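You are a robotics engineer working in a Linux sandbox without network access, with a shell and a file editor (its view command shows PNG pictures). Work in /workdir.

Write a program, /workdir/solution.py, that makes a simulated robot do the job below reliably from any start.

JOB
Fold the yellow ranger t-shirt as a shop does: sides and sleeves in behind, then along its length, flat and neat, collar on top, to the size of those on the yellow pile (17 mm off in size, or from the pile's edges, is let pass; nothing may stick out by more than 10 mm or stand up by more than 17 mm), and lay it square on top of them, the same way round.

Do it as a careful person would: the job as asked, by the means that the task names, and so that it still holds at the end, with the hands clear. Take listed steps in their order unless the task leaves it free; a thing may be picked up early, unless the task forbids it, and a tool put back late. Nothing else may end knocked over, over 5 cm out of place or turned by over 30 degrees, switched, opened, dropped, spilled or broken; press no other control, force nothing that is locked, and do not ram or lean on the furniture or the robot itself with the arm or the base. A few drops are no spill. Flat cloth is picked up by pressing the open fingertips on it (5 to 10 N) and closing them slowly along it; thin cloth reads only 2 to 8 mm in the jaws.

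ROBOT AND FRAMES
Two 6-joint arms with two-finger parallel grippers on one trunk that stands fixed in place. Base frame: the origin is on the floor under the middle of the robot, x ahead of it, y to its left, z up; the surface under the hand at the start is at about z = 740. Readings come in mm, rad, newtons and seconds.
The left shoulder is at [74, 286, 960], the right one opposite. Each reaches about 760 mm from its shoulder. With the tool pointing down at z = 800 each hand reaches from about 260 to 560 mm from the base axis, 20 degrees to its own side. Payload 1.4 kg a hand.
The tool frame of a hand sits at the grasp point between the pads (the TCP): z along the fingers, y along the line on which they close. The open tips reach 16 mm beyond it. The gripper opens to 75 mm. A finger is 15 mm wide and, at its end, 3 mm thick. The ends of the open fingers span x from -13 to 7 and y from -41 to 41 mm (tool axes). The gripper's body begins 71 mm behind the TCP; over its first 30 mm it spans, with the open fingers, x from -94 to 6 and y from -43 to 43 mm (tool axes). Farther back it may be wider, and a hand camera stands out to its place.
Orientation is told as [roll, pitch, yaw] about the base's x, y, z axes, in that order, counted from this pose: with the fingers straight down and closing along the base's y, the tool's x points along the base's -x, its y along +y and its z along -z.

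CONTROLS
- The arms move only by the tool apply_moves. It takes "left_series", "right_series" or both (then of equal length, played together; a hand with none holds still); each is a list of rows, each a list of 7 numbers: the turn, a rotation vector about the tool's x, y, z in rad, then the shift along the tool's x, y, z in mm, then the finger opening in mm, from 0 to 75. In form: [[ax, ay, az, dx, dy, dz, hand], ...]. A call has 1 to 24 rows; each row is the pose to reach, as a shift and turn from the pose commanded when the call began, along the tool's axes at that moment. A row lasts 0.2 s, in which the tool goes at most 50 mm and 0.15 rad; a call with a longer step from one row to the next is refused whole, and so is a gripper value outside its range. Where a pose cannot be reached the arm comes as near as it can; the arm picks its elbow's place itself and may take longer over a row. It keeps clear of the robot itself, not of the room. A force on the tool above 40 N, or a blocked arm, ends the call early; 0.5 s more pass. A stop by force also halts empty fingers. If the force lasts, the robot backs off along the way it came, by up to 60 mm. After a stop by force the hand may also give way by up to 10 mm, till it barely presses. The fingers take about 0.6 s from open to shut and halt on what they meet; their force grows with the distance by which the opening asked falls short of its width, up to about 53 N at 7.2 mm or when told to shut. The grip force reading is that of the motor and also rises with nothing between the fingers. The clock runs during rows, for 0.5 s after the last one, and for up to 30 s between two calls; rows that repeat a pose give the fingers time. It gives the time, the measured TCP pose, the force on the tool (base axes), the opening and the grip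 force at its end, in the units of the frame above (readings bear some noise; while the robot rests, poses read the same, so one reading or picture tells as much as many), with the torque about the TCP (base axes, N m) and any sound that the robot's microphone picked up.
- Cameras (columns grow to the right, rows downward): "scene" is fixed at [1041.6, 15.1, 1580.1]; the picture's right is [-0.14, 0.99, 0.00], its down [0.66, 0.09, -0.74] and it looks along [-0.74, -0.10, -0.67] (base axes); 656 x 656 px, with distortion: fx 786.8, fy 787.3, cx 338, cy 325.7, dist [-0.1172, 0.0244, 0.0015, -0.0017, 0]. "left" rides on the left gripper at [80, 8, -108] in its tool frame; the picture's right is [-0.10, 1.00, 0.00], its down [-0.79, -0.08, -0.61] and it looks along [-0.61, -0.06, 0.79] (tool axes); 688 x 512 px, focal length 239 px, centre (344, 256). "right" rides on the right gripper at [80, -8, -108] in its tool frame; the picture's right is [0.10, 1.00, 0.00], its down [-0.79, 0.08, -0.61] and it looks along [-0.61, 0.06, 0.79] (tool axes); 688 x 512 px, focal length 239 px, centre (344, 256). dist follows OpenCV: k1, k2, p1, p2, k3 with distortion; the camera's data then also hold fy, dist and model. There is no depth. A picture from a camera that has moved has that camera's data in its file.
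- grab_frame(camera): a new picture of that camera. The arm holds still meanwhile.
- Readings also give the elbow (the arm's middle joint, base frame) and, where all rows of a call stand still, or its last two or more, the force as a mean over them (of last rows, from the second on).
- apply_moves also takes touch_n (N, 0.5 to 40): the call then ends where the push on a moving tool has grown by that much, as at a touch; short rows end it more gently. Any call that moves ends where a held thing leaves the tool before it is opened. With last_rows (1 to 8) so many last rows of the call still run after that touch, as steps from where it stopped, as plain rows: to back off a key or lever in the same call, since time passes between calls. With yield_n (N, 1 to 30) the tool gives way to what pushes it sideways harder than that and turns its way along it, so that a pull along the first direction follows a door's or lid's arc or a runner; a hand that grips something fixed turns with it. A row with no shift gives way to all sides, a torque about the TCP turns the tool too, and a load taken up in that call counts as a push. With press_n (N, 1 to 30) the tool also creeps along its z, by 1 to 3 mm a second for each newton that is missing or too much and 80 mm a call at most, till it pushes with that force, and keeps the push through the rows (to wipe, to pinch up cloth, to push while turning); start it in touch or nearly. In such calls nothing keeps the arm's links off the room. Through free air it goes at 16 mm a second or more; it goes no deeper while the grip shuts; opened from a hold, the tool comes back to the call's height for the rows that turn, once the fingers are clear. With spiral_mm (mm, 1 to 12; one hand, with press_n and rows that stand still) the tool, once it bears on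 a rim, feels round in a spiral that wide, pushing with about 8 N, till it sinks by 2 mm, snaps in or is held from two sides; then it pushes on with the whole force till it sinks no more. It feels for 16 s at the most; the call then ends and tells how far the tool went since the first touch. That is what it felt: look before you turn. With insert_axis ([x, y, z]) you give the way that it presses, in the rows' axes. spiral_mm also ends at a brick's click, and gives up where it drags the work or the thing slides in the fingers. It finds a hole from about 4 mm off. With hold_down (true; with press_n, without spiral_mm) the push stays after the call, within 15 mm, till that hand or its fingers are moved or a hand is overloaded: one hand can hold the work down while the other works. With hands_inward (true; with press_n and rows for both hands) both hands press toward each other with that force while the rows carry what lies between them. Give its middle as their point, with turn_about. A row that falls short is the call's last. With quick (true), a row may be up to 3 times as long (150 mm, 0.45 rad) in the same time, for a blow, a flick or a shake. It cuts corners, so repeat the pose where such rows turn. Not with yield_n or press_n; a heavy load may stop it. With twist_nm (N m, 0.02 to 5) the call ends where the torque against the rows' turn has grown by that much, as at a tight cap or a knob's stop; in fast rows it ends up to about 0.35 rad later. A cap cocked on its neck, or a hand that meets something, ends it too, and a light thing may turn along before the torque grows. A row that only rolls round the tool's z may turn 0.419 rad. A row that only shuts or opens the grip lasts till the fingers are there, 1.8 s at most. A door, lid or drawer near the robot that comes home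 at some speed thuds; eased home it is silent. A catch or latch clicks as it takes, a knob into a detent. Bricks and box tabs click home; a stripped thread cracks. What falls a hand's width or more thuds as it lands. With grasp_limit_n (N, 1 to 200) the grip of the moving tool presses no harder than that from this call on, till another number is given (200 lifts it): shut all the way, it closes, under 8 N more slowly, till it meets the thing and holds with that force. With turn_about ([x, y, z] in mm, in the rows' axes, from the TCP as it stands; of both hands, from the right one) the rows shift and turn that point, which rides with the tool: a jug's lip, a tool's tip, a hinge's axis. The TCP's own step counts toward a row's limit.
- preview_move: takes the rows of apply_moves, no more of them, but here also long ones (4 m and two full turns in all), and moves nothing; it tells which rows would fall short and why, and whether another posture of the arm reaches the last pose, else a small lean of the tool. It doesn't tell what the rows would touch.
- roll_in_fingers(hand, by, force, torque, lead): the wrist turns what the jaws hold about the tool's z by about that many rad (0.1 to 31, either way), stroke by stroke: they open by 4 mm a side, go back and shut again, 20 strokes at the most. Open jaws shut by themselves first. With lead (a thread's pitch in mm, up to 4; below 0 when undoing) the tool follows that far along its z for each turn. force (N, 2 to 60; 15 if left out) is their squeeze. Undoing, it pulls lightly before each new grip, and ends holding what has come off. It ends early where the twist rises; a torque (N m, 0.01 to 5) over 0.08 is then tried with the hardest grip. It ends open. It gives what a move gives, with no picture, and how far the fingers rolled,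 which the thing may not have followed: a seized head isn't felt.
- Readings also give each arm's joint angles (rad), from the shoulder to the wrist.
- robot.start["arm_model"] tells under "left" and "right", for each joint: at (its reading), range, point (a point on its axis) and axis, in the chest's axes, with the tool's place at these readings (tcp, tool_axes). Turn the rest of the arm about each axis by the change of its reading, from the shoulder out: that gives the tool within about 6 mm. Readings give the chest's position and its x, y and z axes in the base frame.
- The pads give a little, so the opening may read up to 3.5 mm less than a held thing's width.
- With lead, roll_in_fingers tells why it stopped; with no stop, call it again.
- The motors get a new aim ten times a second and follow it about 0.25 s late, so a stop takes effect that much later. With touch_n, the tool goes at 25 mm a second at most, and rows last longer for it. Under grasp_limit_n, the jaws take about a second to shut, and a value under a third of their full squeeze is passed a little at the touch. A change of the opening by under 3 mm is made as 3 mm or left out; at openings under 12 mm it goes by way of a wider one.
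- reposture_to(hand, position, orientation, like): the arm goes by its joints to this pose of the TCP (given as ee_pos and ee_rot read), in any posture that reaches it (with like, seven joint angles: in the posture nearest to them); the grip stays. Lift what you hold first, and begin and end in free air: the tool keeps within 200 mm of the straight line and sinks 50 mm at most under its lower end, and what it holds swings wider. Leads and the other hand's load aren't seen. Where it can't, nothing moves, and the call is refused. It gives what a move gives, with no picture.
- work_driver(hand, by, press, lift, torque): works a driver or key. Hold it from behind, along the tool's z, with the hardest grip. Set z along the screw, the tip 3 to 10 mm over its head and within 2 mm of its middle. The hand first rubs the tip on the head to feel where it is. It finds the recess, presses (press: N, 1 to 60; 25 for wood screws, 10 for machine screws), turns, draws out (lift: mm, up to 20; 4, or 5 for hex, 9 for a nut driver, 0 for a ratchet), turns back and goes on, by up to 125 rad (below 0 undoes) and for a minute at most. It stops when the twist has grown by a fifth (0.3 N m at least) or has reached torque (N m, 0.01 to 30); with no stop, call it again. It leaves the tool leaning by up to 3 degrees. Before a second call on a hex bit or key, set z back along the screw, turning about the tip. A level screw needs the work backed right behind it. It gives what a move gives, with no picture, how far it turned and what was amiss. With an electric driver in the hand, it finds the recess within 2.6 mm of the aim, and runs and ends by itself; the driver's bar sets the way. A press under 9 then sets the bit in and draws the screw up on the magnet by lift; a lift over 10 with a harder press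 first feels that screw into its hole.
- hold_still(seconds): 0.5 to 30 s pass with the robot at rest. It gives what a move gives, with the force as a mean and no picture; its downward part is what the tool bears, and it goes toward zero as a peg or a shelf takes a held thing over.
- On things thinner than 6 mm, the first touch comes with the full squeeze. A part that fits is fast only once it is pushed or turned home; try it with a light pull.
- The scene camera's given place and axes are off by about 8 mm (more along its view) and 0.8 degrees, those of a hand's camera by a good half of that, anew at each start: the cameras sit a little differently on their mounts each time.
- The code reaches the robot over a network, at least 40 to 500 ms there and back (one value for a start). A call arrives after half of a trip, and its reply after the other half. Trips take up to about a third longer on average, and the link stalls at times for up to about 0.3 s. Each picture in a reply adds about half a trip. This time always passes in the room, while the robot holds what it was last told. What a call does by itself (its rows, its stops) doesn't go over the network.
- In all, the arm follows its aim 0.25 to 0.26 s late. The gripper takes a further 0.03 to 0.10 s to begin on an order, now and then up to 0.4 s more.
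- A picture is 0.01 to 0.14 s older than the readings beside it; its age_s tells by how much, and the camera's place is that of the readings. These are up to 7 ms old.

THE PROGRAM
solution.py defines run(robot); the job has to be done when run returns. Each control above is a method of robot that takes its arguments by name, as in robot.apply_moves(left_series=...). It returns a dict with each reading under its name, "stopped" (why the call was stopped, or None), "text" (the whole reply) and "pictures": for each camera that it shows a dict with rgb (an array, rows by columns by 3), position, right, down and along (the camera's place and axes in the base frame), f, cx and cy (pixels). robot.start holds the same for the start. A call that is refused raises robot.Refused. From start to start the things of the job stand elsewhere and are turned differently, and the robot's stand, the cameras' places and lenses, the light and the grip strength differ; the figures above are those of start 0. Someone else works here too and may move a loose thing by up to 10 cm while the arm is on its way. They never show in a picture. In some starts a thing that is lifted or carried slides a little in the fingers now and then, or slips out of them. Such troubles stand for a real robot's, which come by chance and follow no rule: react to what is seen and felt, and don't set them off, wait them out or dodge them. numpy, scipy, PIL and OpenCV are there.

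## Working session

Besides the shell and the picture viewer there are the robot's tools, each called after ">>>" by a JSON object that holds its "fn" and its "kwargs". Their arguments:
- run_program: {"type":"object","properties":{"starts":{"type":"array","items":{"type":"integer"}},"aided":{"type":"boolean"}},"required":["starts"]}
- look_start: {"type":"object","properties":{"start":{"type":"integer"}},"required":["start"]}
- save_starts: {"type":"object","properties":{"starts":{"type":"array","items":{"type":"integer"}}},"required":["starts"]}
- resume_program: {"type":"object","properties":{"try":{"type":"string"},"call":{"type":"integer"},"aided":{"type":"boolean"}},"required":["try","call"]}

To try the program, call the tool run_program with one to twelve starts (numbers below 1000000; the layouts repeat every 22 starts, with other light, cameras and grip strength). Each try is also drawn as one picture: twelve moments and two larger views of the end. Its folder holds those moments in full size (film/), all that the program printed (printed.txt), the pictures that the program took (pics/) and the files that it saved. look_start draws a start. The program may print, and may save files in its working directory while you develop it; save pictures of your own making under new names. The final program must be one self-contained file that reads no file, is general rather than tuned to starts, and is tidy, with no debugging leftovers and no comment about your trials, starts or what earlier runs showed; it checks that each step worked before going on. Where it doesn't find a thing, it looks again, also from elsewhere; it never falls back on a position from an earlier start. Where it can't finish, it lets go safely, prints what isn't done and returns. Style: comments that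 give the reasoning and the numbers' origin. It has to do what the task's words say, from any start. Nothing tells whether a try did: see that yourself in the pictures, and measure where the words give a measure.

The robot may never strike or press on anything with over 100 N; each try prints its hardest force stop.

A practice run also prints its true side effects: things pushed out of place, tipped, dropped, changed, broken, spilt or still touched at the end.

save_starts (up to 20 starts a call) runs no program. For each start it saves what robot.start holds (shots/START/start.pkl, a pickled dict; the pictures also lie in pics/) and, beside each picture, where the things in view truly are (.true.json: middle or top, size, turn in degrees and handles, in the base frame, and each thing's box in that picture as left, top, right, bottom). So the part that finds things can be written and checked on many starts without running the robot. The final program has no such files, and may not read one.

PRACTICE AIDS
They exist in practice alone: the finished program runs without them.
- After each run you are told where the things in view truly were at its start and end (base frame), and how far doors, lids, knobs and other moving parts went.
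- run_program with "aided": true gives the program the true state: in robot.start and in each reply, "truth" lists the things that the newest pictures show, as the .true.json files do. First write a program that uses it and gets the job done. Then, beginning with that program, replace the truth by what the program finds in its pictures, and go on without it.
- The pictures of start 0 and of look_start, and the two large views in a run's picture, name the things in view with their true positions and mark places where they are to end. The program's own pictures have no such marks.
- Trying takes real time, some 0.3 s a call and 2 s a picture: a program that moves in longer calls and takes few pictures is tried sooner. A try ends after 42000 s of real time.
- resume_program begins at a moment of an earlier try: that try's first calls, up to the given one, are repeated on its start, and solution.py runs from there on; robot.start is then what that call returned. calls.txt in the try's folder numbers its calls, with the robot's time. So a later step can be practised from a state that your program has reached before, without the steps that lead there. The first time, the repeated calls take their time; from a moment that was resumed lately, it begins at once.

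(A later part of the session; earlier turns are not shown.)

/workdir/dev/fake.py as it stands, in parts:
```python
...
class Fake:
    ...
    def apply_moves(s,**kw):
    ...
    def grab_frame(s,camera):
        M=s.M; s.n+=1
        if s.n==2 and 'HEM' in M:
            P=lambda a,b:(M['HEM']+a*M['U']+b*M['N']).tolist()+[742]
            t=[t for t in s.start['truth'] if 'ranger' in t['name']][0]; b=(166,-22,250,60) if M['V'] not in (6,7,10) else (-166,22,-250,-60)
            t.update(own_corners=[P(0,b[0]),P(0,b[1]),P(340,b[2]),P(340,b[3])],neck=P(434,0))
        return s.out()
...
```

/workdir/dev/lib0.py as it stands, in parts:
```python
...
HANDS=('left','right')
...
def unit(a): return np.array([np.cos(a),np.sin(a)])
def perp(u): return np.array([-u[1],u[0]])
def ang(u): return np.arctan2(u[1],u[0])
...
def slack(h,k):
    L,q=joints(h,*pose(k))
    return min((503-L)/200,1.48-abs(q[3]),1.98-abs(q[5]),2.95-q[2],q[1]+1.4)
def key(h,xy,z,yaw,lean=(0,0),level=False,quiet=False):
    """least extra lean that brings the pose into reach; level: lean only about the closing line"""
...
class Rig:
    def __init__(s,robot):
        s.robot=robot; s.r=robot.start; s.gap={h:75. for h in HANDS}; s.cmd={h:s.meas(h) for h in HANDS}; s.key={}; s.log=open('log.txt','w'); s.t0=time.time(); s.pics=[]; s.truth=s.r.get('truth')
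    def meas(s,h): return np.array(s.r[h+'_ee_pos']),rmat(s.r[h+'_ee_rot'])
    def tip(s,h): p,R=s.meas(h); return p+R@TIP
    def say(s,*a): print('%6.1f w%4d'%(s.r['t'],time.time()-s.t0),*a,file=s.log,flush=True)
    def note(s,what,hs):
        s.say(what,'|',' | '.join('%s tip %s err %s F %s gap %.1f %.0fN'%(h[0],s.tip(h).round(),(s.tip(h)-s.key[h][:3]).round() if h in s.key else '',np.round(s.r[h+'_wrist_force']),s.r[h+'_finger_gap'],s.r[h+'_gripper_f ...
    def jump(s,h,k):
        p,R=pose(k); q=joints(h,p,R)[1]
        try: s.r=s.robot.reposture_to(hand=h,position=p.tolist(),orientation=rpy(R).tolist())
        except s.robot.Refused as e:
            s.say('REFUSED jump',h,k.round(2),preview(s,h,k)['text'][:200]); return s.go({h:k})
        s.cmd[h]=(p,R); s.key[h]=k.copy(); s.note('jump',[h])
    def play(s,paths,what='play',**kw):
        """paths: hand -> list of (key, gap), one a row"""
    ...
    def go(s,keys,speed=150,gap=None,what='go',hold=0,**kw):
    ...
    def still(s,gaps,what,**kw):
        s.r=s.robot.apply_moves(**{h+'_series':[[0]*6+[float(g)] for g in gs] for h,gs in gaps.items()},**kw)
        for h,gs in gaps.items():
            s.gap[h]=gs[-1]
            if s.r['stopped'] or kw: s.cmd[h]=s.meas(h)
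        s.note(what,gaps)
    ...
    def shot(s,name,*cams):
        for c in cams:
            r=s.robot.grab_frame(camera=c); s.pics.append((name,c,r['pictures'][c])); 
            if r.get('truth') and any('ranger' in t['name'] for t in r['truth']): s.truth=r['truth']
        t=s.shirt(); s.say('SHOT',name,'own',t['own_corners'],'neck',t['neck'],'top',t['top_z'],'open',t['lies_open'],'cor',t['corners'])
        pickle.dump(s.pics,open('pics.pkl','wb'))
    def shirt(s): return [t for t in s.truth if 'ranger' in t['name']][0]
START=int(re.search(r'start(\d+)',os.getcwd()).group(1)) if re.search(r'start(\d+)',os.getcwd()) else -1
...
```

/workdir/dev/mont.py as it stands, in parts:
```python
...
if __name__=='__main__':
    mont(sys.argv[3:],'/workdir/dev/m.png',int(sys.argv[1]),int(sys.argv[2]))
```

```bash
cd /workdir; cat > dev/exp2.py <<'E'
V=START//22-20
ZT=743
def frame(rig):
    t=rig.shirt(); oc=np.array(t['own_corners'])[:,:2]; hem=(oc[0]+oc[1])/2; u=np.array(t['neck'][:2])-hem; u/=np.linalg.norm(u)
    return hem,u
def up(k,d): return k+np.r_[0,0,d,0,0,0]
def pic(rig,name,h):
    r=rig.robot.grab_frame(camera=h); rig.pics.append((name,h,r['pictures'][h])); pickle.dump(rig.pics,open('pics.pkl','wb'))
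def trial(rig,n,keys,op=30,d=20,steps=6,press=None,anchor=None,lift=0,creep=0.0):
    for h,k in keys.items(): rig.jump(h,up(k,60))
    rig.go({h:[up(k,30),up(k,12)] for h,k in keys.items()},gap=op,what='hover')
    fix={h:np.r_[np.clip(k[:2]-rig.tip(h)[:2],-10,10),0,0,0,0] for h,k in keys.items()}
    if press:
        rig.go({h:up(k,0)+fix[h] for h,k in keys.items()},what='trim')
        rig.still({h:[op]*4 for h in keys},'press',press_n=press)
        for h in keys: pic(rig,'%d down'%n,h)
        rig.still({h:list(np.linspace(op,0,steps+1)[1:])+[0] for h in keys},'shut',press_n=press); rig.say(rig.r['text'][-300:].replace('\n',';'))
        if rig.r['stopped']: rig.still({h:[0,0] for h in keys},'shut2')
    else:
        low={h:up(k,-d)+fix[h] for h,k in keys.items()}
        rig.go({h:[up(k,0)+fix[h],low[h]] for h,k in keys.items()},speed=60,what='down')
        for h in keys: pic(rig,'%d down'%n,h)
        gs=list(np.linspace(op,0,steps+1)[1:])+[0]
        sh=lambda h,g:np.r_[(np.zeros(2) if anchor is None else anchor)*(op-g)/2,creep*(op-g)/op,0,0,0]
        rig.play({h:[(low[h]+sh(h,g),g) for g in gs] for h in keys},'shut')
    rig.say('RESULT',n,'op',op,'d',d,'steps',steps,'press',press,[(h,rig.r[h+'_finger_gap'],rig.r[h+'_gripper_force'],rig.r[h+'_wrist_force'][2],rig.tip(h)[2].round(1)) for h in keys])
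    for h in keys: pic(rig,'%d shut'%n,h)
    if lift:
        rig.go({h:up(k,lift) for h,k in keys.items()},what='lift')
        rig.say('RESULT lifted',[(h,rig.r[h+'_finger_gap'],rig.r[h+'_gripper_force']) for h in keys])
        for h in keys: pic(rig,'%d lift'%n,h)
        rig.go({h:up(k,5) for h,k in keys.items()},what='lower')
    rig.go({h:up(k,70) for h,k in keys.items()},gap=40,what='rise') if not press else (rig.still({h:[40] for h in keys},'open'),setattr(rig,'r',rig.robot.apply_moves(**{h+'_series':[[0,0,0,0,0,-40,40],[0,0,0,0,0,-80,40]] for h in keys})))
def main(rig,robot):
    hem,u=frame(rig); v=perp(u); th=ang(u); P=lambda a,b:hem+a*u+b*v
    rig.jump('left',key('left',(350,330),950,0))
    R=lambda a,b,yaw=0,lean=0:{'right':key('right',P(a,b),ZT,th+yaw,unit(th+yaw)*lean,level=True)}
    L=lambda a,b,yaw=0:{'left':key('left',P(a,b),ZT,th+yaw,level=True)}
    T={0:[(R(35,95),dict(press=7)),(R(35,0),dict(d=20)),(R(35,-95),dict(d=10)),(R(230,-50),dict(d=20))],
       1:[(R(35,95),dict(op=30)),(R(35,0),dict(op=40,steps=8)),(R(35,-95),dict(op=55,steps=10)),(R(230,-50),dict(op=20))],
       2:[({**L(385,95),**R(35,95)},dict()),({**L(300,0),**R(35,0)},dict(op=40,steps=8)),({**L(250,140),**R(35,-95)},dict(press=7))],
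       3:[(R(35,95),dict(d=30)),(R(35,0),dict(d=5)),(R(35,-95),dict(steps=1)),(R(230,-50),dict(steps=2))],
       4:[(R(25,-160),dict(op=36,d=15,lift=40)),(R(6,0,np.pi/2),dict(op=36,d=15,anchor=u,lift=40)),(R(25,160),dict(op=36,d=15,anchor=-v,lift=40))],
       5:[(R(35,95,0,.3),dict()),(R(35,0,0,.3),dict(op=22)),(R(35,-95,0,-.3),dict()),(R(230,-50,np.pi/2),dict())],
       6:[(R(35,95),dict(creep=20)),(R(35,0),dict(creep=15,op=40,steps=4)),(R(35,-95),dict(creep=10,d=10)),(R(230,-50),dict(d=12,steps=3))],
       7:[(R(35,85),dict(d=12)),(R(35,10),dict(d=12)),(R(35,-105),dict(d=12)),(R(230,-40),dict(d=12))],
       8:[(R(35,105),dict(d=12,op=45)),(R(35,-10),dict(d=12,op=45)),(R(35,-85),dict(d=12,op=45)),(R(230,-60),dict(d=12,op=45))],
       9:[(R(35,95),dict(press=7,op=40,steps=8)),(R(35,0),dict(press=4)),(R(35,-95),dict(press=10)),(R(230,-50),dict(press=7))],
       }[V]
    for n,(keys,kw) in enumerate(T): trial(rig,n,keys,**kw)
E
python3 - <<'E'
s=open('/workdir/dev/lib0.py').read()
s=s.replace("s.key={}; s.log","s.key={h:np.r_[s.tip(h),0,0,0] for h in HANDS}; s.log")
open('/workdir/dev/lib0.py','w').write(s)
E
cat dev/lib0.py dev/exp2.py > solution.py; cat dev/fake.py | head -50; python3 dev/fake.py 458 502 546 2>&1 | tail -5
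```

```text
import sys,pickle,json,os,numpy as np
# dry run: an ideal arm, no cloth
class Fake:
    class Refused(Exception): pass
    def __init__(s,M,n):
        s.M=M; s.start=pickle.load(open(f'/workdir/shots/{n}/start.pkl','rb')); T={}
        for c in('scene','left','right'):
            for t in json.load(open(f'/workdir/shots/{n}/pics/000_{c}.true.json'))['things']: T[str(t['centre'])]=t
        s.start['truth']=list(T.values()); s.r=dict(s.start); s.P={h:(np.array(s.r[h+'_ee_pos']),M['rmat'](s.r[h+'_ee_rot'])) for h in('left','right')}; s.n=0
    def out(s):
        for h,(p,R) in s.P.items(): s.r[h+'_ee_pos']=p.tolist(); s.r[h+'_ee_rot']=s.M['rpy'](R).tolist()
        return dict(s.r)
    def reposture_to(s,hand,position,orientation,**k): s.P[hand]=(np.array(position),s.M['rmat'](orientation)); s.r['t']+=1.5; return s.out()
    def apply_moves(s,**kw):
        for h in('left','right'):
            rows=kw.get(h+'_series')
            if rows:
                a=np.array([[0]*7]+rows); assert len(rows)<=24
                assert np.linalg.norm(np.diff(a[:,3:6],axis=0),axis=1).max()<=50,'step'
                w=max(np.linalg.norm(s.M['logm'](s.M['expm'](x[:3]).T@s.M['expm'](y[:3]))) for x,y in zip(a,a[1:])); assert w<=0.15,('turn',w)
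                p,R=s.P[h]; s.P[h]=(p+R@a[-1,3:6],R@s.M['expm'](a[-1,:3])); n=len(rows)
        s.r['t']+=n*.2+.8; return s.out()
    def hold_still(s,seconds): return s.out()
    def grab_frame(s,camera):
        M=s.M; s.n+=1
        if s.n==2 and 'HEM' in M:
            P=lambda a,b:(M['HEM']+a*M['U']+b*M['N']).tolist()+[742]
            t=[t for t in s.start['truth'] if 'ranger' in t['name']][0]; b=(166,-22,250,60) if M['V'] not in (6,7,10) else (-166,22,-250,-60)
            t.update(own_corners=[P(0,b[0]),P(0,b[1]),P(340,b[2]),P(340,b[3])],neck=P(434,0))
        return s.out()
if __name__=='__main__':
    for n in sys.argv[1:]:
        d=f'/tmp/dry_start{n}'; os.makedirs(d,exist_ok=True); os.chdir(d); M={}; exec(open('/workdir/solution.py').read(),M)
        print('--',n); f=Fake(M,int(n)%22); M['run'](f); print('t',round(f.r['t']),[l.strip()[13:] for l in open('log.txt') if 'PATH' in l])
t 34 []
-- 502
t 32 []
-- 546
t 32 []
```

>>> {"fn": "run_program", "kwargs": {"starts": [458,480,502,524,546,568,590,612,634,656], "aided": true}}

```text
start 458: the program ran to its end; ended at 42 s after 31 calls; force stops 0; side effects: none; picture: runs/010_start458/film.png
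truly, at the start (base frame, mm): yellow ranger t-shirt middle [442.0, 7.0, 742.0], its own corners (two of the hem, then the upper outer ends) [[173.0, 102.0, 742.0], [266.0, -218.0, 742.0], [622.0, -204.0, 743.0], [482.0, 281.0, 743.0]], the middle of its top edge [637.0, 63.0, 742.0], 100% lying open; folded yellow t-shirt middle [343.0, -402.0, 792.0], turned -79.0 degrees; folded yellow t-shirt middle [354.0, -396.0, 771.0], turned -78.0 degrees; folded yellow t-shirt middle [348.0, -392.0, 750.0], turned -80.0 degrees
truly, at the end (base frame, mm): yellow ranger t-shirt middle [440.0, 5.0, 743.0], its own corners (two of the hem, then the upper outer ends) [[179.0, 100.0, 749.0], [266.0, -210.0, 742.0], [608.0, -204.0, 741.0], [476.0, 271.0, 747.0]], the middle of its top edge [634.0, 59.0, 742.0], 100% lying open; folded yellow t-shirt middle [354.0, -396.0, 771.0], turned -78.0 degrees; folded yellow t-shirt middle [343.0, -402.0, 792.0], turned -79.0 degrees; folded yellow t-shirt middle [348.0, -392.0, 750.0], turned -80.0 degrees

start 480: the program ran to its end; ended at 49 s after 29 calls; force stops 0; side effects: none; picture: runs/010_start480/film.png
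truly, at the start (base frame, mm): yellow ranger t-shirt middle [442.0, 7.0, 742.0], its own corners (two of the hem, then the upper outer ends) [[173.0, 102.0, 742.0], [266.0, -218.0, 742.0], [622.0, -204.0, 743.0], [482.0, 281.0, 743.0]], the middle of its top edge [637.0, 63.0, 742.0], 100% lying open; folded yellow t-shirt middle [343.0, -402.0, 792.0], turned -79.0 degrees; folded yellow t-shirt middle [354.0, -396.0, 771.0], turned -78.0 degrees; folded yellow t-shirt middle [348.0, -392.0, 750.0], turned -80.0 degrees
truly, at the end (base frame, mm): yellow ranger t-shirt middle [439.0, -4.0, 743.0], its own corners (two of the hem, then the upper outer ends) [[173.0, 81.0, 742.0], [265.0, -216.0, 742.0], [618.0, -205.0, 741.0], [468.0, 266.0, 742.0]], the middle of its top edge [630.0, 56.0, 742.0], 100% lying open; folded yellow t-shirt middle [354.0, -396.0, 771.0], turned -78.0 degrees; folded yellow t-shirt middle [343.0, -402.0, 792.0], turned -79.0 degrees; folded yellow t-shirt middle [348.0, -392.0, 750.0], turned -80.0 degrees

start 502: the program ran to its end; ended at 67 s after 35 calls; force stops 0; side effects: none; picture: runs/010_start502/film.png
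truly, at the start (base frame, mm): yellow ranger t-shirt middle [442.0, 7.0, 742.0], its own corners (two of the hem, then the upper outer ends) [[173.0, 102.0, 742.0], [266.0, -218.0, 742.0], [622.0, -204.0, 743.0], [482.0, 281.0, 743.0]], the middle of its top edge [637.0, 63.0, 742.0], 100% lying open; folded yellow t-shirt middle [343.0, -402.0, 792.0], turned -79.0 degrees; folded yellow t-shirt middle [354.0, -396.0, 771.0], turned -78.0 degrees; folded yellow t-shirt middle [348.0, -392.0, 750.0], turned -80.0 degrees
truly, at the end (base frame, mm): yellow ranger t-shirt middle [436.0, 13.0, 742.0], its own corners (two of the hem, then the upper outer ends) [[175.0, 104.0, 742.0], [261.0, -205.0, 742.0], [612.0, -195.0, 742.0], [471.0, 281.0, 741.0]], the middle of its top edge [629.0, 71.0, 742.0], 100% lying open; folded yellow t-shirt middle [343.0, -402.0, 792.0], turned -79.0 degrees; folded yellow t-shirt middle [348.0, -392.0, 750.0], turned -80.0 degrees; folded yellow t-shirt middle [354.0, -396.0, 771.0], turned -78.0 degrees

start 524: the program ran to its end; ended at 44 s after 29 calls; force stops 0; side effects: none; picture: runs/010_start524/film.png
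truly, at the start (base frame, mm): yellow ranger t-shirt middle [442.0, 7.0, 742.0], its own corners (two of the hem, then the upper outer ends) [[173.0, 102.0, 742.0], [266.0, -218.0, 742.0], [622.0, -204.0, 743.0], [482.0, 281.0, 743.0]], the middle of its top edge [637.0, 63.0, 742.0], 100% lying open; folded yellow t-shirt middle [343.0, -402.0, 792.0], turned -79.0 degrees; folded yellow t-shirt middle [354.0, -396.0, 771.0], turned -78.0 degrees; folded yellow t-shirt middle [348.0, -392.0, 750.0], turned -80.0 degrees
truly, at the end (base frame, mm): yellow ranger t-shirt middle [441.0, -3.0, 742.0], its own corners (two of the hem, then the upper outer ends) [[177.0, 81.0, 744.0], [270.0, -219.0, 750.0], [621.0, -206.0, 742.0], [468.0, 268.0, 744.0]], the middle of its top edge [632.0, 58.0, 742.0], 100% lying open; folded yellow t-shirt middle [354.0, -396.0, 771.0], turned -78.0 degrees; folded yellow t-shirt middle [343.0, -402.0, 792.0], turned -79.0 degrees; folded yellow t-shirt middle [348.0, -392.0, 750.0], turned -80.0 degrees

start 546: the program ran to its end; ended at 35 s after 31 calls; force stops 0; side effects: none; picture: runs/010_start546/film.png
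truly, at the start (base frame, mm): yellow ranger t-shirt middle [442.0, 7.0, 742.0], its own corners (two of the hem, then the upper outer ends) [[173.0, 102.0, 742.0], [266.0, -218.0, 742.0], [622.0, -204.0, 743.0], [482.0, 281.0, 743.0]], the middle of its top edge [637.0, 63.0, 742.0], 100% lying open; folded yellow t-shirt middle [343.0, -402.0, 792.0], turned -79.0 degrees; folded yellow t-shirt middle [354.0, -396.0, 771.0], turned -78.0 degrees; folded yellow t-shirt middle [348.0, -392.0, 750.0], turned -80.0 degrees
truly, at the end (base frame, mm): yellow ranger t-shirt middle [427.0, -4.0, 742.0], its own corners (two of the hem, then the upper outer ends) [[159.0, 90.0, 742.0], [256.0, -217.0, 749.0], [607.0, -215.0, 742.0], [467.0, 269.0, 741.0]], the middle of its top edge [622.0, 52.0, 742.0], 100% lying open

start 568: the program ran to its end; ended at 35 s after 29 calls; force stops 0; side effects: none; picture: runs/010_start568/film.png
truly, at the start (base frame, mm): yellow ranger t-shirt middle [442.0, 7.0, 742.0], its own corners (two of the hem, then the upper outer ends) [[173.0, 102.0, 742.0], [266.0, -218.0, 742.0], [622.0, -204.0, 743.0], [482.0, 281.0, 743.0]], the middle of its top edge [637.0, 63.0, 742.0], 100% lying open; folded yellow t-shirt middle [343.0, -402.0, 792.0], turned -79.0 degrees; folded yellow t-shirt middle [354.0, -396.0, 771.0], turned -78.0 degrees; folded yellow t-shirt middle [348.0, -392.0, 750.0], turned -80.0 degrees
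truly, at the end (base frame, mm): yellow ranger t-shirt middle [440.0, 1.0, 743.0], its own corners (two of the hem, then the upper outer ends) [[176.0, 92.0, 742.0], [280.0, -219.0, 742.0], [616.0, -204.0, 742.0], [478.0, 272.0, 742.0]], the middle of its top edge [629.0, 54.0, 742.0], 100% lying open; folded yellow t-shirt middle [343.0, -402.0, 792.0], turned -79.0 degrees; folded yellow t-shirt middle [354.0, -396.0, 771.0], turned -78.0 degrees; folded yellow t-shirt middle [348.0, -392.0, 750.0], turned -80.0 degrees

start 590: the program ran to its end; ended at 34 s after 29 calls; force stops 0; side effects: none; picture: runs/010_start590/film.png
truly, at the start (base frame, mm): yellow ranger t-shirt middle [442.0, 7.0, 742.0], its own corners (two of the hem, then the upper outer ends) [[173.0, 102.0, 742.0], [266.0, -218.0, 742.0], [622.0, -204.0, 743.0], [482.0, 281.0, 743.0]], the middle of its top edge [637.0, 63.0, 742.0], 100% lying open; folded yellow t-shirt middle [343.0, -402.0, 792.0], turned -79.0 degrees; folded yellow t-shirt middle [354.0, -396.0, 771.0], turned -78.0 degrees; folded yellow t-shirt middle [348.0, -392.0, 750.0], turned -80.0 degrees
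truly, at the end (base frame, mm): yellow ranger t-shirt middle [434.0, 3.0, 743.0], its own corners (two of the hem, then the upper outer ends) [[172.0, 99.0, 744.0], [256.0, -206.0, 742.0], [600.0, -206.0, 741.0], [473.0, 270.0, 745.0]], the middle of its top edge [629.0, 57.0, 742.0], 100% lying open; folded yellow t-shirt middle [343.0, -402.0, 792.0], turned -79.0 degrees; folded yellow t-shirt middle [354.0, -396.0, 771.0], turned -78.0 degrees; folded yellow t-shirt middle [348.0, -392.0, 750.0], turned -80.0 degrees

start 612: the program ran to its end; ended at 47 s after 29 calls; force stops 0; side effects: none; picture: runs/010_start612/film.png
truly, at the start (base frame, mm): yellow ranger t-shirt middle [442.0, 7.0, 742.0], its own corners (two of the hem, then the upper outer ends) [[173.0, 102.0, 742.0], [266.0, -218.0, 742.0], [622.0, -204.0, 743.0], [482.0, 281.0, 743.0]], the middle of its top edge [637.0, 63.0, 742.0], 100% lying open; folded yellow t-shirt middle [343.0, -402.0, 792.0], turned -79.0 degrees; folded yellow t-shirt middle [354.0, -396.0, 771.0], turned -78.0 degrees; folded yellow t-shirt middle [348.0, -392.0, 750.0], turned -80.0 degrees
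truly, at the end (base frame, mm): yellow ranger t-shirt middle [437.0, 8.0, 742.0], its own corners (two of the hem, then the upper outer ends) [[171.0, 99.0, 742.0], [261.0, -209.0, 742.0], [610.0, -204.0, 741.0], [479.0, 280.0, 742.0]], the middle of its top edge [633.0, 62.0, 742.0], 100% lying open; folded yellow t-shirt middle [343.0, -402.0, 792.0], turned -79.0 degrees; folded yellow t-shirt middle [354.0, -396.0, 771.0], turned -78.0 degrees; folded yellow t-shirt middle [348.0, -392.0, 750.0], turned -80.0 degrees

start 634: the program ran to its end; ended at 40 s after 29 calls; force stops 0; side effects: none; picture: runs/010_start634/film.png
truly, at the start (base frame, mm): yellow ranger t-shirt middle [442.0, 7.0, 742.0], its own corners (two of the hem, then the upper outer ends) [[173.0, 102.0, 742.0], [266.0, -218.0, 742.0], [622.0, -204.0, 743.0], [482.0, 281.0, 743.0]], the middle of its top edge [637.0, 63.0, 742.0], 100% lying open; folded yellow t-shirt middle [343.0, -402.0, 792.0], turned -79.0 degrees; folded yellow t-shirt middle [354.0, -396.0, 771.0], turned -78.0 degrees; folded yellow t-shirt middle [348.0, -392.0, 750.0], turned -80.0 degrees
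truly, at the end (base frame, mm): yellow ranger t-shirt middle [436.0, 10.0, 742.0], its own corners (two of the hem, then the upper outer ends) [[172.0, 105.0, 742.0], [259.0, -202.0, 747.0], [604.0, -205.0, 742.0], [481.0, 281.0, 742.0]], the middle of its top edge [633.0, 60.0, 742.0], 100% lying open; folded yellow t-shirt middle [343.0, -402.0, 792.0], turned -79.0 degrees; folded yellow t-shirt middle [354.0, -396.0, 771.0], turned -78.0 degrees; folded yellow t-shirt middle [348.0, -392.0, 750.0], turned -80.0 degrees

start 656: the program ran to its end; ended at 51 s after 37 calls; force stops 0; side effects: none; picture: runs/010_start656/film.png
truly, at the start (base frame, mm): yellow ranger t-shirt middle [442.0, 7.0, 742.0], its own corners (two of the hem, then the upper outer ends) [[173.0, 102.0, 742.0], [266.0, -218.0, 742.0], [622.0, -204.0, 743.0], [482.0, 281.0, 743.0]], the middle of its top edge [637.0, 63.0, 742.0], 100% lying open; folded yellow t-shirt middle [343.0, -402.0, 792.0], turned -79.0 degrees; folded yellow t-shirt middle [354.0, -396.0, 771.0], turned -78.0 degrees; folded yellow t-shirt middle [348.0, -392.0, 750.0], turned -80.0 degrees
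truly, at the end (base frame, mm): yellow ranger t-shirt middle [439.0, 7.0, 743.0], its own corners (two of the hem, then the upper outer ends) [[179.0, 102.0, 750.0], [262.0, -203.0, 745.0], [604.0, -203.0, 741.0], [476.0, 272.0, 746.0]], the middle of its top edge [635.0, 61.0, 742.0], 100% lying open; folded yellow t-shirt middle [348.0, -392.0, 750.0], turned -80.0 degrees; folded yellow t-shirt middle [354.0, -396.0, 771.0], turned -78.0 degrees; folded yellow t-shirt middle [343.0, -402.0, 792.0], turned -79.0 degrees
```

```bash
cd /workdir; for s in 458 480 502 524 546 568 590 612 634 656; do echo == $s; grep -E "RESULT" runs/010_start$s/log.txt | sed 's/np.float64//g' | cut -c1-200; done; grep -A1 " shut " runs/010_start656/log.txt | cut -c1-400 | head -6
```

```text
== 458
   8.9 w  76 RESULT 0 op 30 d 20 steps 6 press 7 [('right', 24.7, 0.1, 3.4, (744.2))]
  19.6 w 294 RESULT 1 op 30 d 20 steps 6 press None [('right', 0.0, 40.3, 4.8, (742.2))]
  29.1 w 455 RESULT 2 op 30 d 10 steps 6 press None [('right', 1.9, 51.7, 7.4, (742.1))]
  39.7 w 623 RESULT 3 op 30 d 20 steps 6 press None [('right', 1.9, 52.1, 5.9, (742.6))]
== 480
   7.9 w  91 RESULT 0 op 30 d 20 steps 6 press None [('right', 0.0, 40.2, 1.5, (745.3))]
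  16.9 w 277 RESULT 1 op 40 d 20 steps 8 press None [('right', 3.0, 51.8, 5.4, (742.4))]
  35.9 w 774 RESULT 2 op 55 d 20 steps 10 press None [('right', 6.3, 5.4, 15.9, (741.9))]
  47.2 w 985 RESULT 3 op 20 d 20 steps 6 press None [('right', 0.0, 40.1, 5.8, (742.5))]
== 502
  19.6 w 410 RESULT 0 op 30 d 20 steps 6 press None [('left', 2.2, 52.1, 2.7, (743.1)), ('right', 1.6, 0.0, 2.0, (744.2))]
  41.8 w 922 RESULT 1 op 40 d 20 steps 8 press None [('left', 0.0, 39.7, 1.0, (746.4)), ('right', 4.3, 8.7, 4.1, (742.4))]
  59.0 w1247 RESULT 2 op 30 d 20 steps 6 press 7 [('left', 5.2, 5.2, 11.0, (741.2)), ('right', 4.2, 5.8, 10.8, (741.8))]
== 524
   8.9 w 128 RESULT 0 op 30 d 30 steps 6 press None [('right', 0.0, 40.2, 1.8, (744.2))]
  21.8 w 358 RESULT 1 op 30 d 5 steps 6 press None [('right', 0.0, 38.0, 1.2, (742.9))]
  33.2 w 587 RESULT 2 op 30 d 20 steps 1 press None [('right', 2.5, 10.7, 18.3, (741.6))]
  41.6 w 707 RESULT 3 op 30 d 20 steps 2 press None [('right', 1.4, 51.8, 4.8, (742.6))]
== 546
  12.2 w 193 RESULT 0 op 36 d 15 steps 6 press None [('right', 4.3, 8.2, 14.5, (741.0))]
  13.9 w 234 RESULT lifted [('right', 2.2, 51.9)]
  21.5 w 287 RESULT 1 op 36 d 15 steps 6 press None [('right', 0.0, 40.0, -0.4, (793.3))]
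  22.8 w 289 RESULT lifted [('right', 0.0, 40.1)]
  31.1 w 362 RESULT 2 op 36 d 15 steps 6 press None [('right', 0.0, 38.7, 1.9, (743.0))]
  32.4 w 382 RESULT lifted [('right', 0.0, 38.7)]
== 568
   7.0 w   7 RESULT 0 op 30 d 20 steps 6 press None [('right', 0.0, 39.6, 0.9, (775.1))]
  13.7 w  15 RESULT 1 op 22 d 20 steps 6 press None [('right', 0.0, 40.3, 1.4, (772.8))]
  21.1 w 120 RESULT 2 op 30 d 20 steps 6 press None [('right', 0.0, 40.0, 13.6, (746.8))]
  33.2 w 453 RESULT 3 op 30 d 20 steps 6 press None [('right', 5.2, 8.3, 7.4, (744.2))]
== 590
   7.4 w  67 RESULT 0 op 30 d 20 steps 6 press None [('right', 0.0, 39.8, -1.2, (752.0))]
  13.9 w 143 RESULT 1 op 40 d 20 steps 4 press None [('right', 0.0, 0.3, -1.7, (743.7))]
  20.6 w 249 RESULT 2 op 30 d 10 steps 6 press None [('right', 1.8, 52.0, 0.3, (742.7))]
  32.6 w 486 RESULT 3 op 30 d 12 steps 3 press None [('right', 2.3, 15.9, 3.6, (742.9))]
== 612
  13.5 w 274 RESULT 0 op 30 d 12 steps 6 press None [('right', 0.0, 40.6, 2.4, (743.4))]
  22.4 w 422 RESULT 1 op 30 d 12 steps 6 press None [('right', 1.8, 52.5, 4.1, (742.8))]
  30.7 w 560 RESULT 2 op 30 d 12 steps 6 press None [('right', 0.0, 40.1, 8.6, (741.8))]
  45.1 w 889 RESULT 3 op 30 d 12 steps 6 press None [('right', 0.0, 39.7, 2.9, (743.0))]
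== 634
   8.9 w 113 RESULT 0 op 45 d 12 steps 6 press None [('right', 0.0, 32.1, 1.7, (744.8))]
  18.4 w 282 RESULT 1 op 45 d 12 steps 6 press None [('right', 2.9, 52.3, 6.2, (742.0))]
  27.9 w 460 RESULT 2 op 45 d 12 steps 6 press None [('right', 2.9, 50.8, 8.7, (742.0))]
  38.1 w 654 RESULT 3 op 45 d 12 steps 6 press None [('right', 2.9, 52.2, 2.7, (742.8))]
== 656
   7.7 w  90 RESULT 0 op 40 d 20 steps 8 press 7 [('right', 35.0, 0.1, 1.9, (744.6))]
  20.1 w 341 RESULT 1 op 30 d 20 steps 6 press 4 [('right', 0.0, 40.2, 7.6, (741.7))]
  36.0 w 699 RESULT 2 op 30 d 20 steps 6 press 10 [('right', 2.6, 9.3, 13.3, (741.9))]
  48.2 w 962 RESULT 3 op 30 d 20 steps 6 press 7 [('right', 1.9, 51.7, 8.5, (742.1))]
   7.7 w  90 shut | r tip [227.  43. 745.] err [-1.  3.  2.] F [0. 0. 2.] gap 35.0 0N  ["right hand out of reach, approached as far as the arm can: row 1 (row 1: the arm would meet the robot's body; short by 0.0 mm and 0.0 rad)"]
   7.7 w  90 ght hand out of reach, approached as far as the arm can: row 1 (row 1: the arm would meet the robot's body; short by 0.0 mm and 0.0 rad);right joints allow a turn about the tool's z of: [1.222, -1.396];chest position: [-0.0, 0.1, 960.1];chest axes: [[1.0, 0.0, 0.0], [0.0, 1.0, 0.0], [0.0, 0.0, 1.0]]
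--
  20.1 w 341 shut | r tip [254. -49. 742.] err [ 1.  2. -1.] F [-2. -1.  8.] gap 0.0 40N  
  20.1 w 341 .0;right_gripper_force: 40.2;right_joint angles: [0.836, 0.614, 0.0, 1.979, 0.541, 1.56, 0.557];right_elbow: [174.9, -171.9, 1176.1];right joints allow a turn about the tool's z of: [0.0, -1.92];chest position: [-0.1, 0.1, 960.1];chest axes: [[1.0, 0.0, 0.0001], [0.0, 1.0, 0.0], [-0.0001, 0.0, 1.0]]
--
```

```bash
cd /workdir; cat > dev/crop.py <<'E'
import sys,pickle,numpy as np,cv2,glob
# crop.py batch cols x0 x1 y0 y1 scale start:name[:cam] ...
b,cols=sys.argv[1],int(sys.argv[2]); x0,x1,y0,y1=map(int,sys.argv[3:7]); sc=float(sys.argv[7]); ims=[]
for a in sys.argv[8:]:
    s,n,*c=a.split(':'); P=pickle.load(open(f'/workdir/runs/{b}_start{s}/pics.pkl','rb'))
    for name,cam,p in P:
        if name.startswith(n) and (not c or cam==c[0]):
            im=cv2.resize(p['rgb'][y0:y1,x0:x1,::-1],None,fx=sc,fy=sc,interpolation=cv2.INTER_CUBIC if sc>1 else cv2.INTER_AREA).copy()
            cv2.putText(im,f'{s} {name} {cam[0]}',(3,14),0,0.5,(0,0,255),1); ims.append(im)
H=max(i.shape[0] for i in ims); W=max(i.shape[1] for i in ims); rows=-(-len(ims)//cols); M=np.zeros((rows*H,cols*W,3),np.uint8)
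for i,im in enumerate(ims): M[i//cols*H:i//cols*H+im.shape[0],i%cols*W:i%cols*W+im.shape[1]]=im
cv2.imwrite('/workdir/dev/m.png',M)
E
python3 dev/crop.py 010 6 240 440 130 300 1.4 458:1 458:2 458:3 612:1 612:2 612:3 480:1 480:2 480:3 656:1 656:2 656:3
```

```text
(no output)
```

View /workdir/dev/m.png

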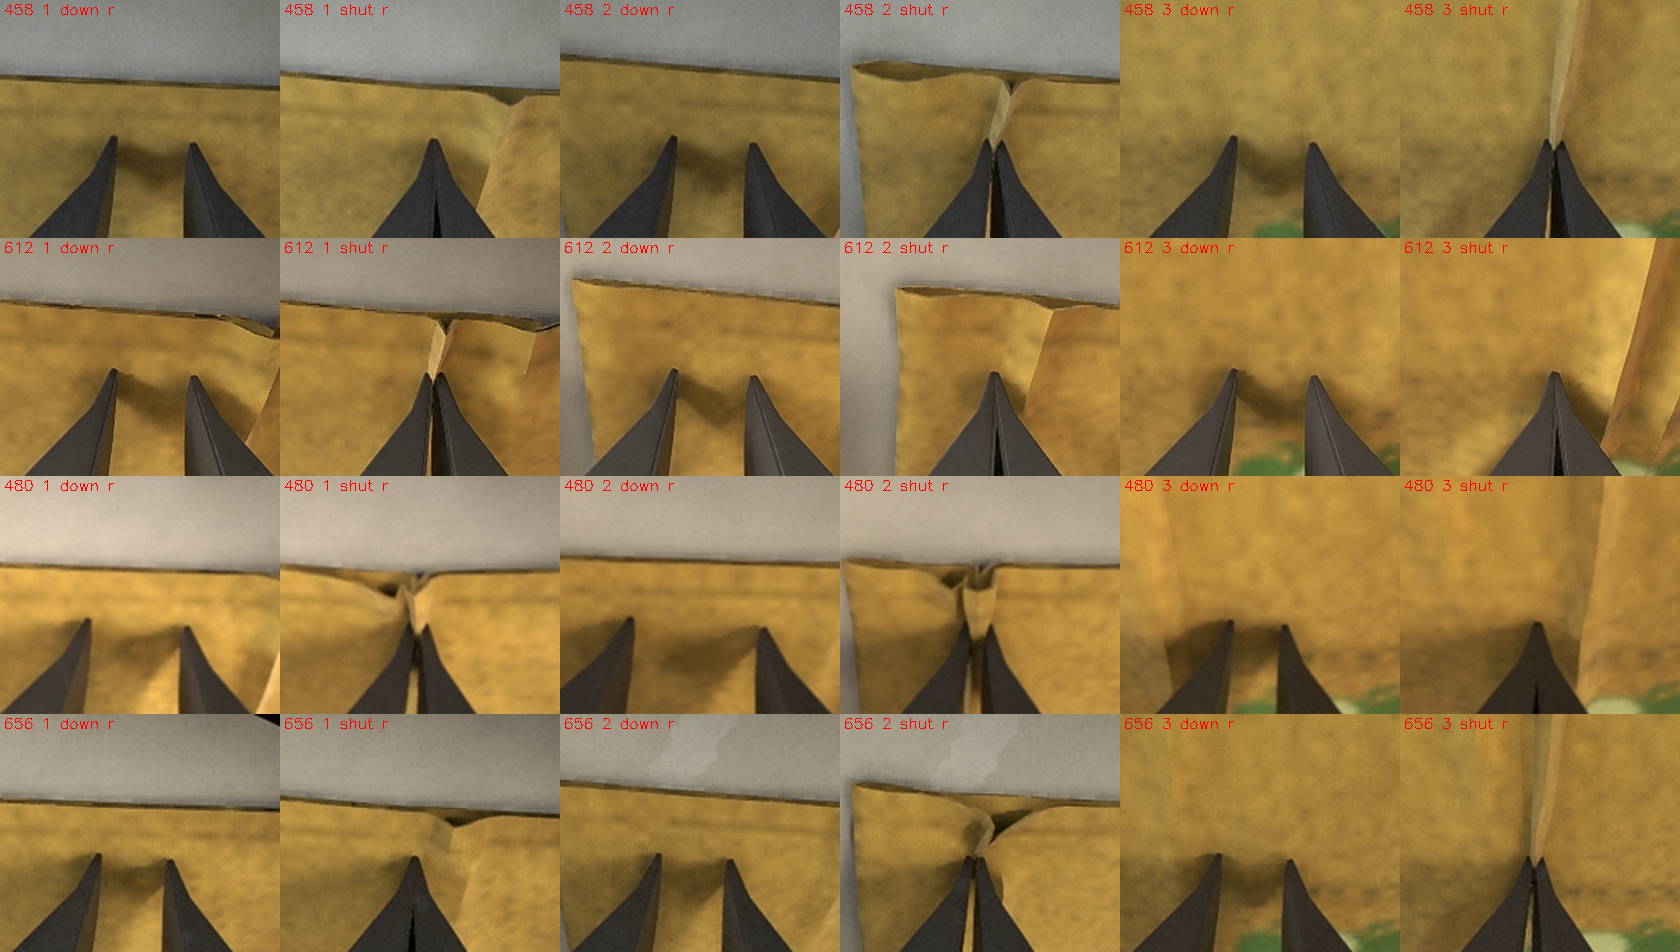

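```bash
cd /workdir; cat > dev/tab2.py <<'E'
import json,numpy as np
M={}; exec(open('/workdir/dev/lib0.py').read(),M); globals().update(M)
for n in range(22):
    T={}
    for k in (n,n+22):
      for c in('scene','left','right'):
        try:
            for t in json.load(open(f'/workdir/shots/{k}/pics/000_{c}.true.json'))['things']: T[str(t['centre'])]=t
        except FileNotFoundError: pass
    t=[t for t in T.values() if 'ranger' in t['name']][0]; P=[t for t in T.values() if 'folded' in t['name']]
    oc=np.array(t['own_corners'])[:,:2]; hem=(oc[0]+oc[1])/2; u=np.array(t['neck'][:2])-hem; u/=np.linalg.norm(u); v=perp(u); th=ang(u)
    o=[]
    for far,near,b in(('left','right',95),('right','left',95),('right','left',-95)):
        k=key(far,hem+u*380+v*b,743,th,level=True,quiet=True); k2=key(near,hem+u*40+v*b,743,th,level=True,quiet=True)
        o.append('%3d%s/%2d %s'%(np.degrees(np.hypot(*k[4:])),'!' if slack(far,k)<0 else ' ',np.degrees(np.hypot(*k2[4:])),k2[:2].round().astype(int)))
    p=max(P,key=lambda t:t['centre'][2]) if P else None
    print(n,hem.round().astype(int),round(np.degrees(th)),' | '.join(o),'pile',p and (p['centre'][:2],p['yaw']+90))
E
python3 dev/tab2.py
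```

```text
0 [ 200 -104] 5  26 / 0 [232  -6] |  32 / 0 [232  -6] |  16 /18 [ 248 -195] pile ([354.0, -588.0], -30.0)
1 [268 -91] 12  32 / 0 [287  10] |  44!/ 0 [287  10] |  34 /32 [ 326 -176] pile ([363.0, -487.0], 29.0)
2 [182 -16] -6  22 / 0 [231  75] |  38 / 0 [231  75] |   8 / 0 [ 212 -114] pile ([347.0, -488.0], -25.0)
3 [212  91] -8  20 /10 [264 180] |  44!/ 0 [264 180] |  24 / 0 [238  -8] pile ([442.0, -307.0], 18.0)
4 [190 -96] 1  28 / 0 [227  -1] |  28 / 0 [227  -1] |  12 /10 [ 232 -191] pile ([298.0, -412.0], -2.0)
5 [224  20] -12  32 / 0 [282 105] |  44!/ 0 [282 105] |  14 / 0 [244 -81] pile ([331.0, -508.0], 15.0)
6 [175  -6] 2  12 / 0 [212  91] |  44 / 0 [212  91] |  16 / 0 [218 -99] pile ([380.0, -442.0], -23.0)
7 [ 295 -111] 15  38 / 0 [309  -9] |  44!/ 0 [309  -9] |  42 /44 [ 358 -193] pile ([412.0, -484.0], -12.0)
8 [262  22] 7  26 / 0 [290 121] |  44!/ 0 [290 121] |  42 / 0 [315 -67] pile ([352.0, -470.0], 5.0)
9 [267  45] -17  42 / 0 [332 125] |  44!/ 0 [332 125] |  22 / 0 [278 -57] pile None
10 [312 -70] -10  44!/ 0 [368  16] |  44!/ 0 [368  16] |  32 /18 [ 334 -171] pile ([392.0, -473.0], -15.0)
11 [289  31] 16  24 / 2 [302 133] |  44!/ 0 [302 133] |  44!/ 0 [353 -50] pile ([376.0, -345.0], -11.0)
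12 [198 123] -3  14 /38 [243 216] |  44!/ 0 [243 216] |  32 / 0 [233  26] pile ([441.0, -367.0], -5.0)
13 [269 -32] 11  28 / 0 [290  69] |  44!/ 0 [290  69] |  40 / 0 [ 327 -117] pile ([450.0, -385.0], -1.0)
14 [310  50] 11  32 /12 [331 150] |  44!/ 0 [331 150] |  44!/ 0 [368 -36] pile ([400.0, -286.0], 6.0)
15 [ 186 -146] 3  34 / 0 [222 -50] |  22 / 0 [222 -50] |  10 /44 [ 231 -240] pile ([389.0, -618.0], 19.0)
16 [252  86] 10  18 /14 [274 187] |  44!/ 0 [274 187] |  44!/ 0 [308   0] pile ([401.0, -419.0], -6.0)
17 [222  24] -4  26 / 0 [269 116] |  44!/ 0 [269 116] |  22 / 0 [255 -74] pile ([420.0, -480.0], 13.0)
18 [220 -58] 16  12 / 0 [231  44] |  44!/ 0 [231  44] |  30 / 0 [ 284 -138] pile ([343.0, -402.0], 11.0)
19 [310 -32] -5  44!/ 0 [358  59] |  44!/ 0 [358  59] |  38 / 8 [ 342 -130] pile ([500.0, -491.0], -32.0)
20 [ 283 -216] 26  36 / 0 [ 278 -114] |  32 / 0 [ 278 -114] |  34 /14 [ 360 -285] pile ([494.0, -552.0], -13.0)
21 [183  62] 3   8 / 0 [218 159] |  44!/ 0 [218 159] |  26 / 0 [228 -31] pile ([362.0, -335.0], -9.0)
```

```bash
cd /workdir; python3 dev/crop.py 010 6 220 460 110 310 1.15 546:0 546:2 634:1 634:2 634:3 524:2 524:3 590:2
```

```text
(no output)
```

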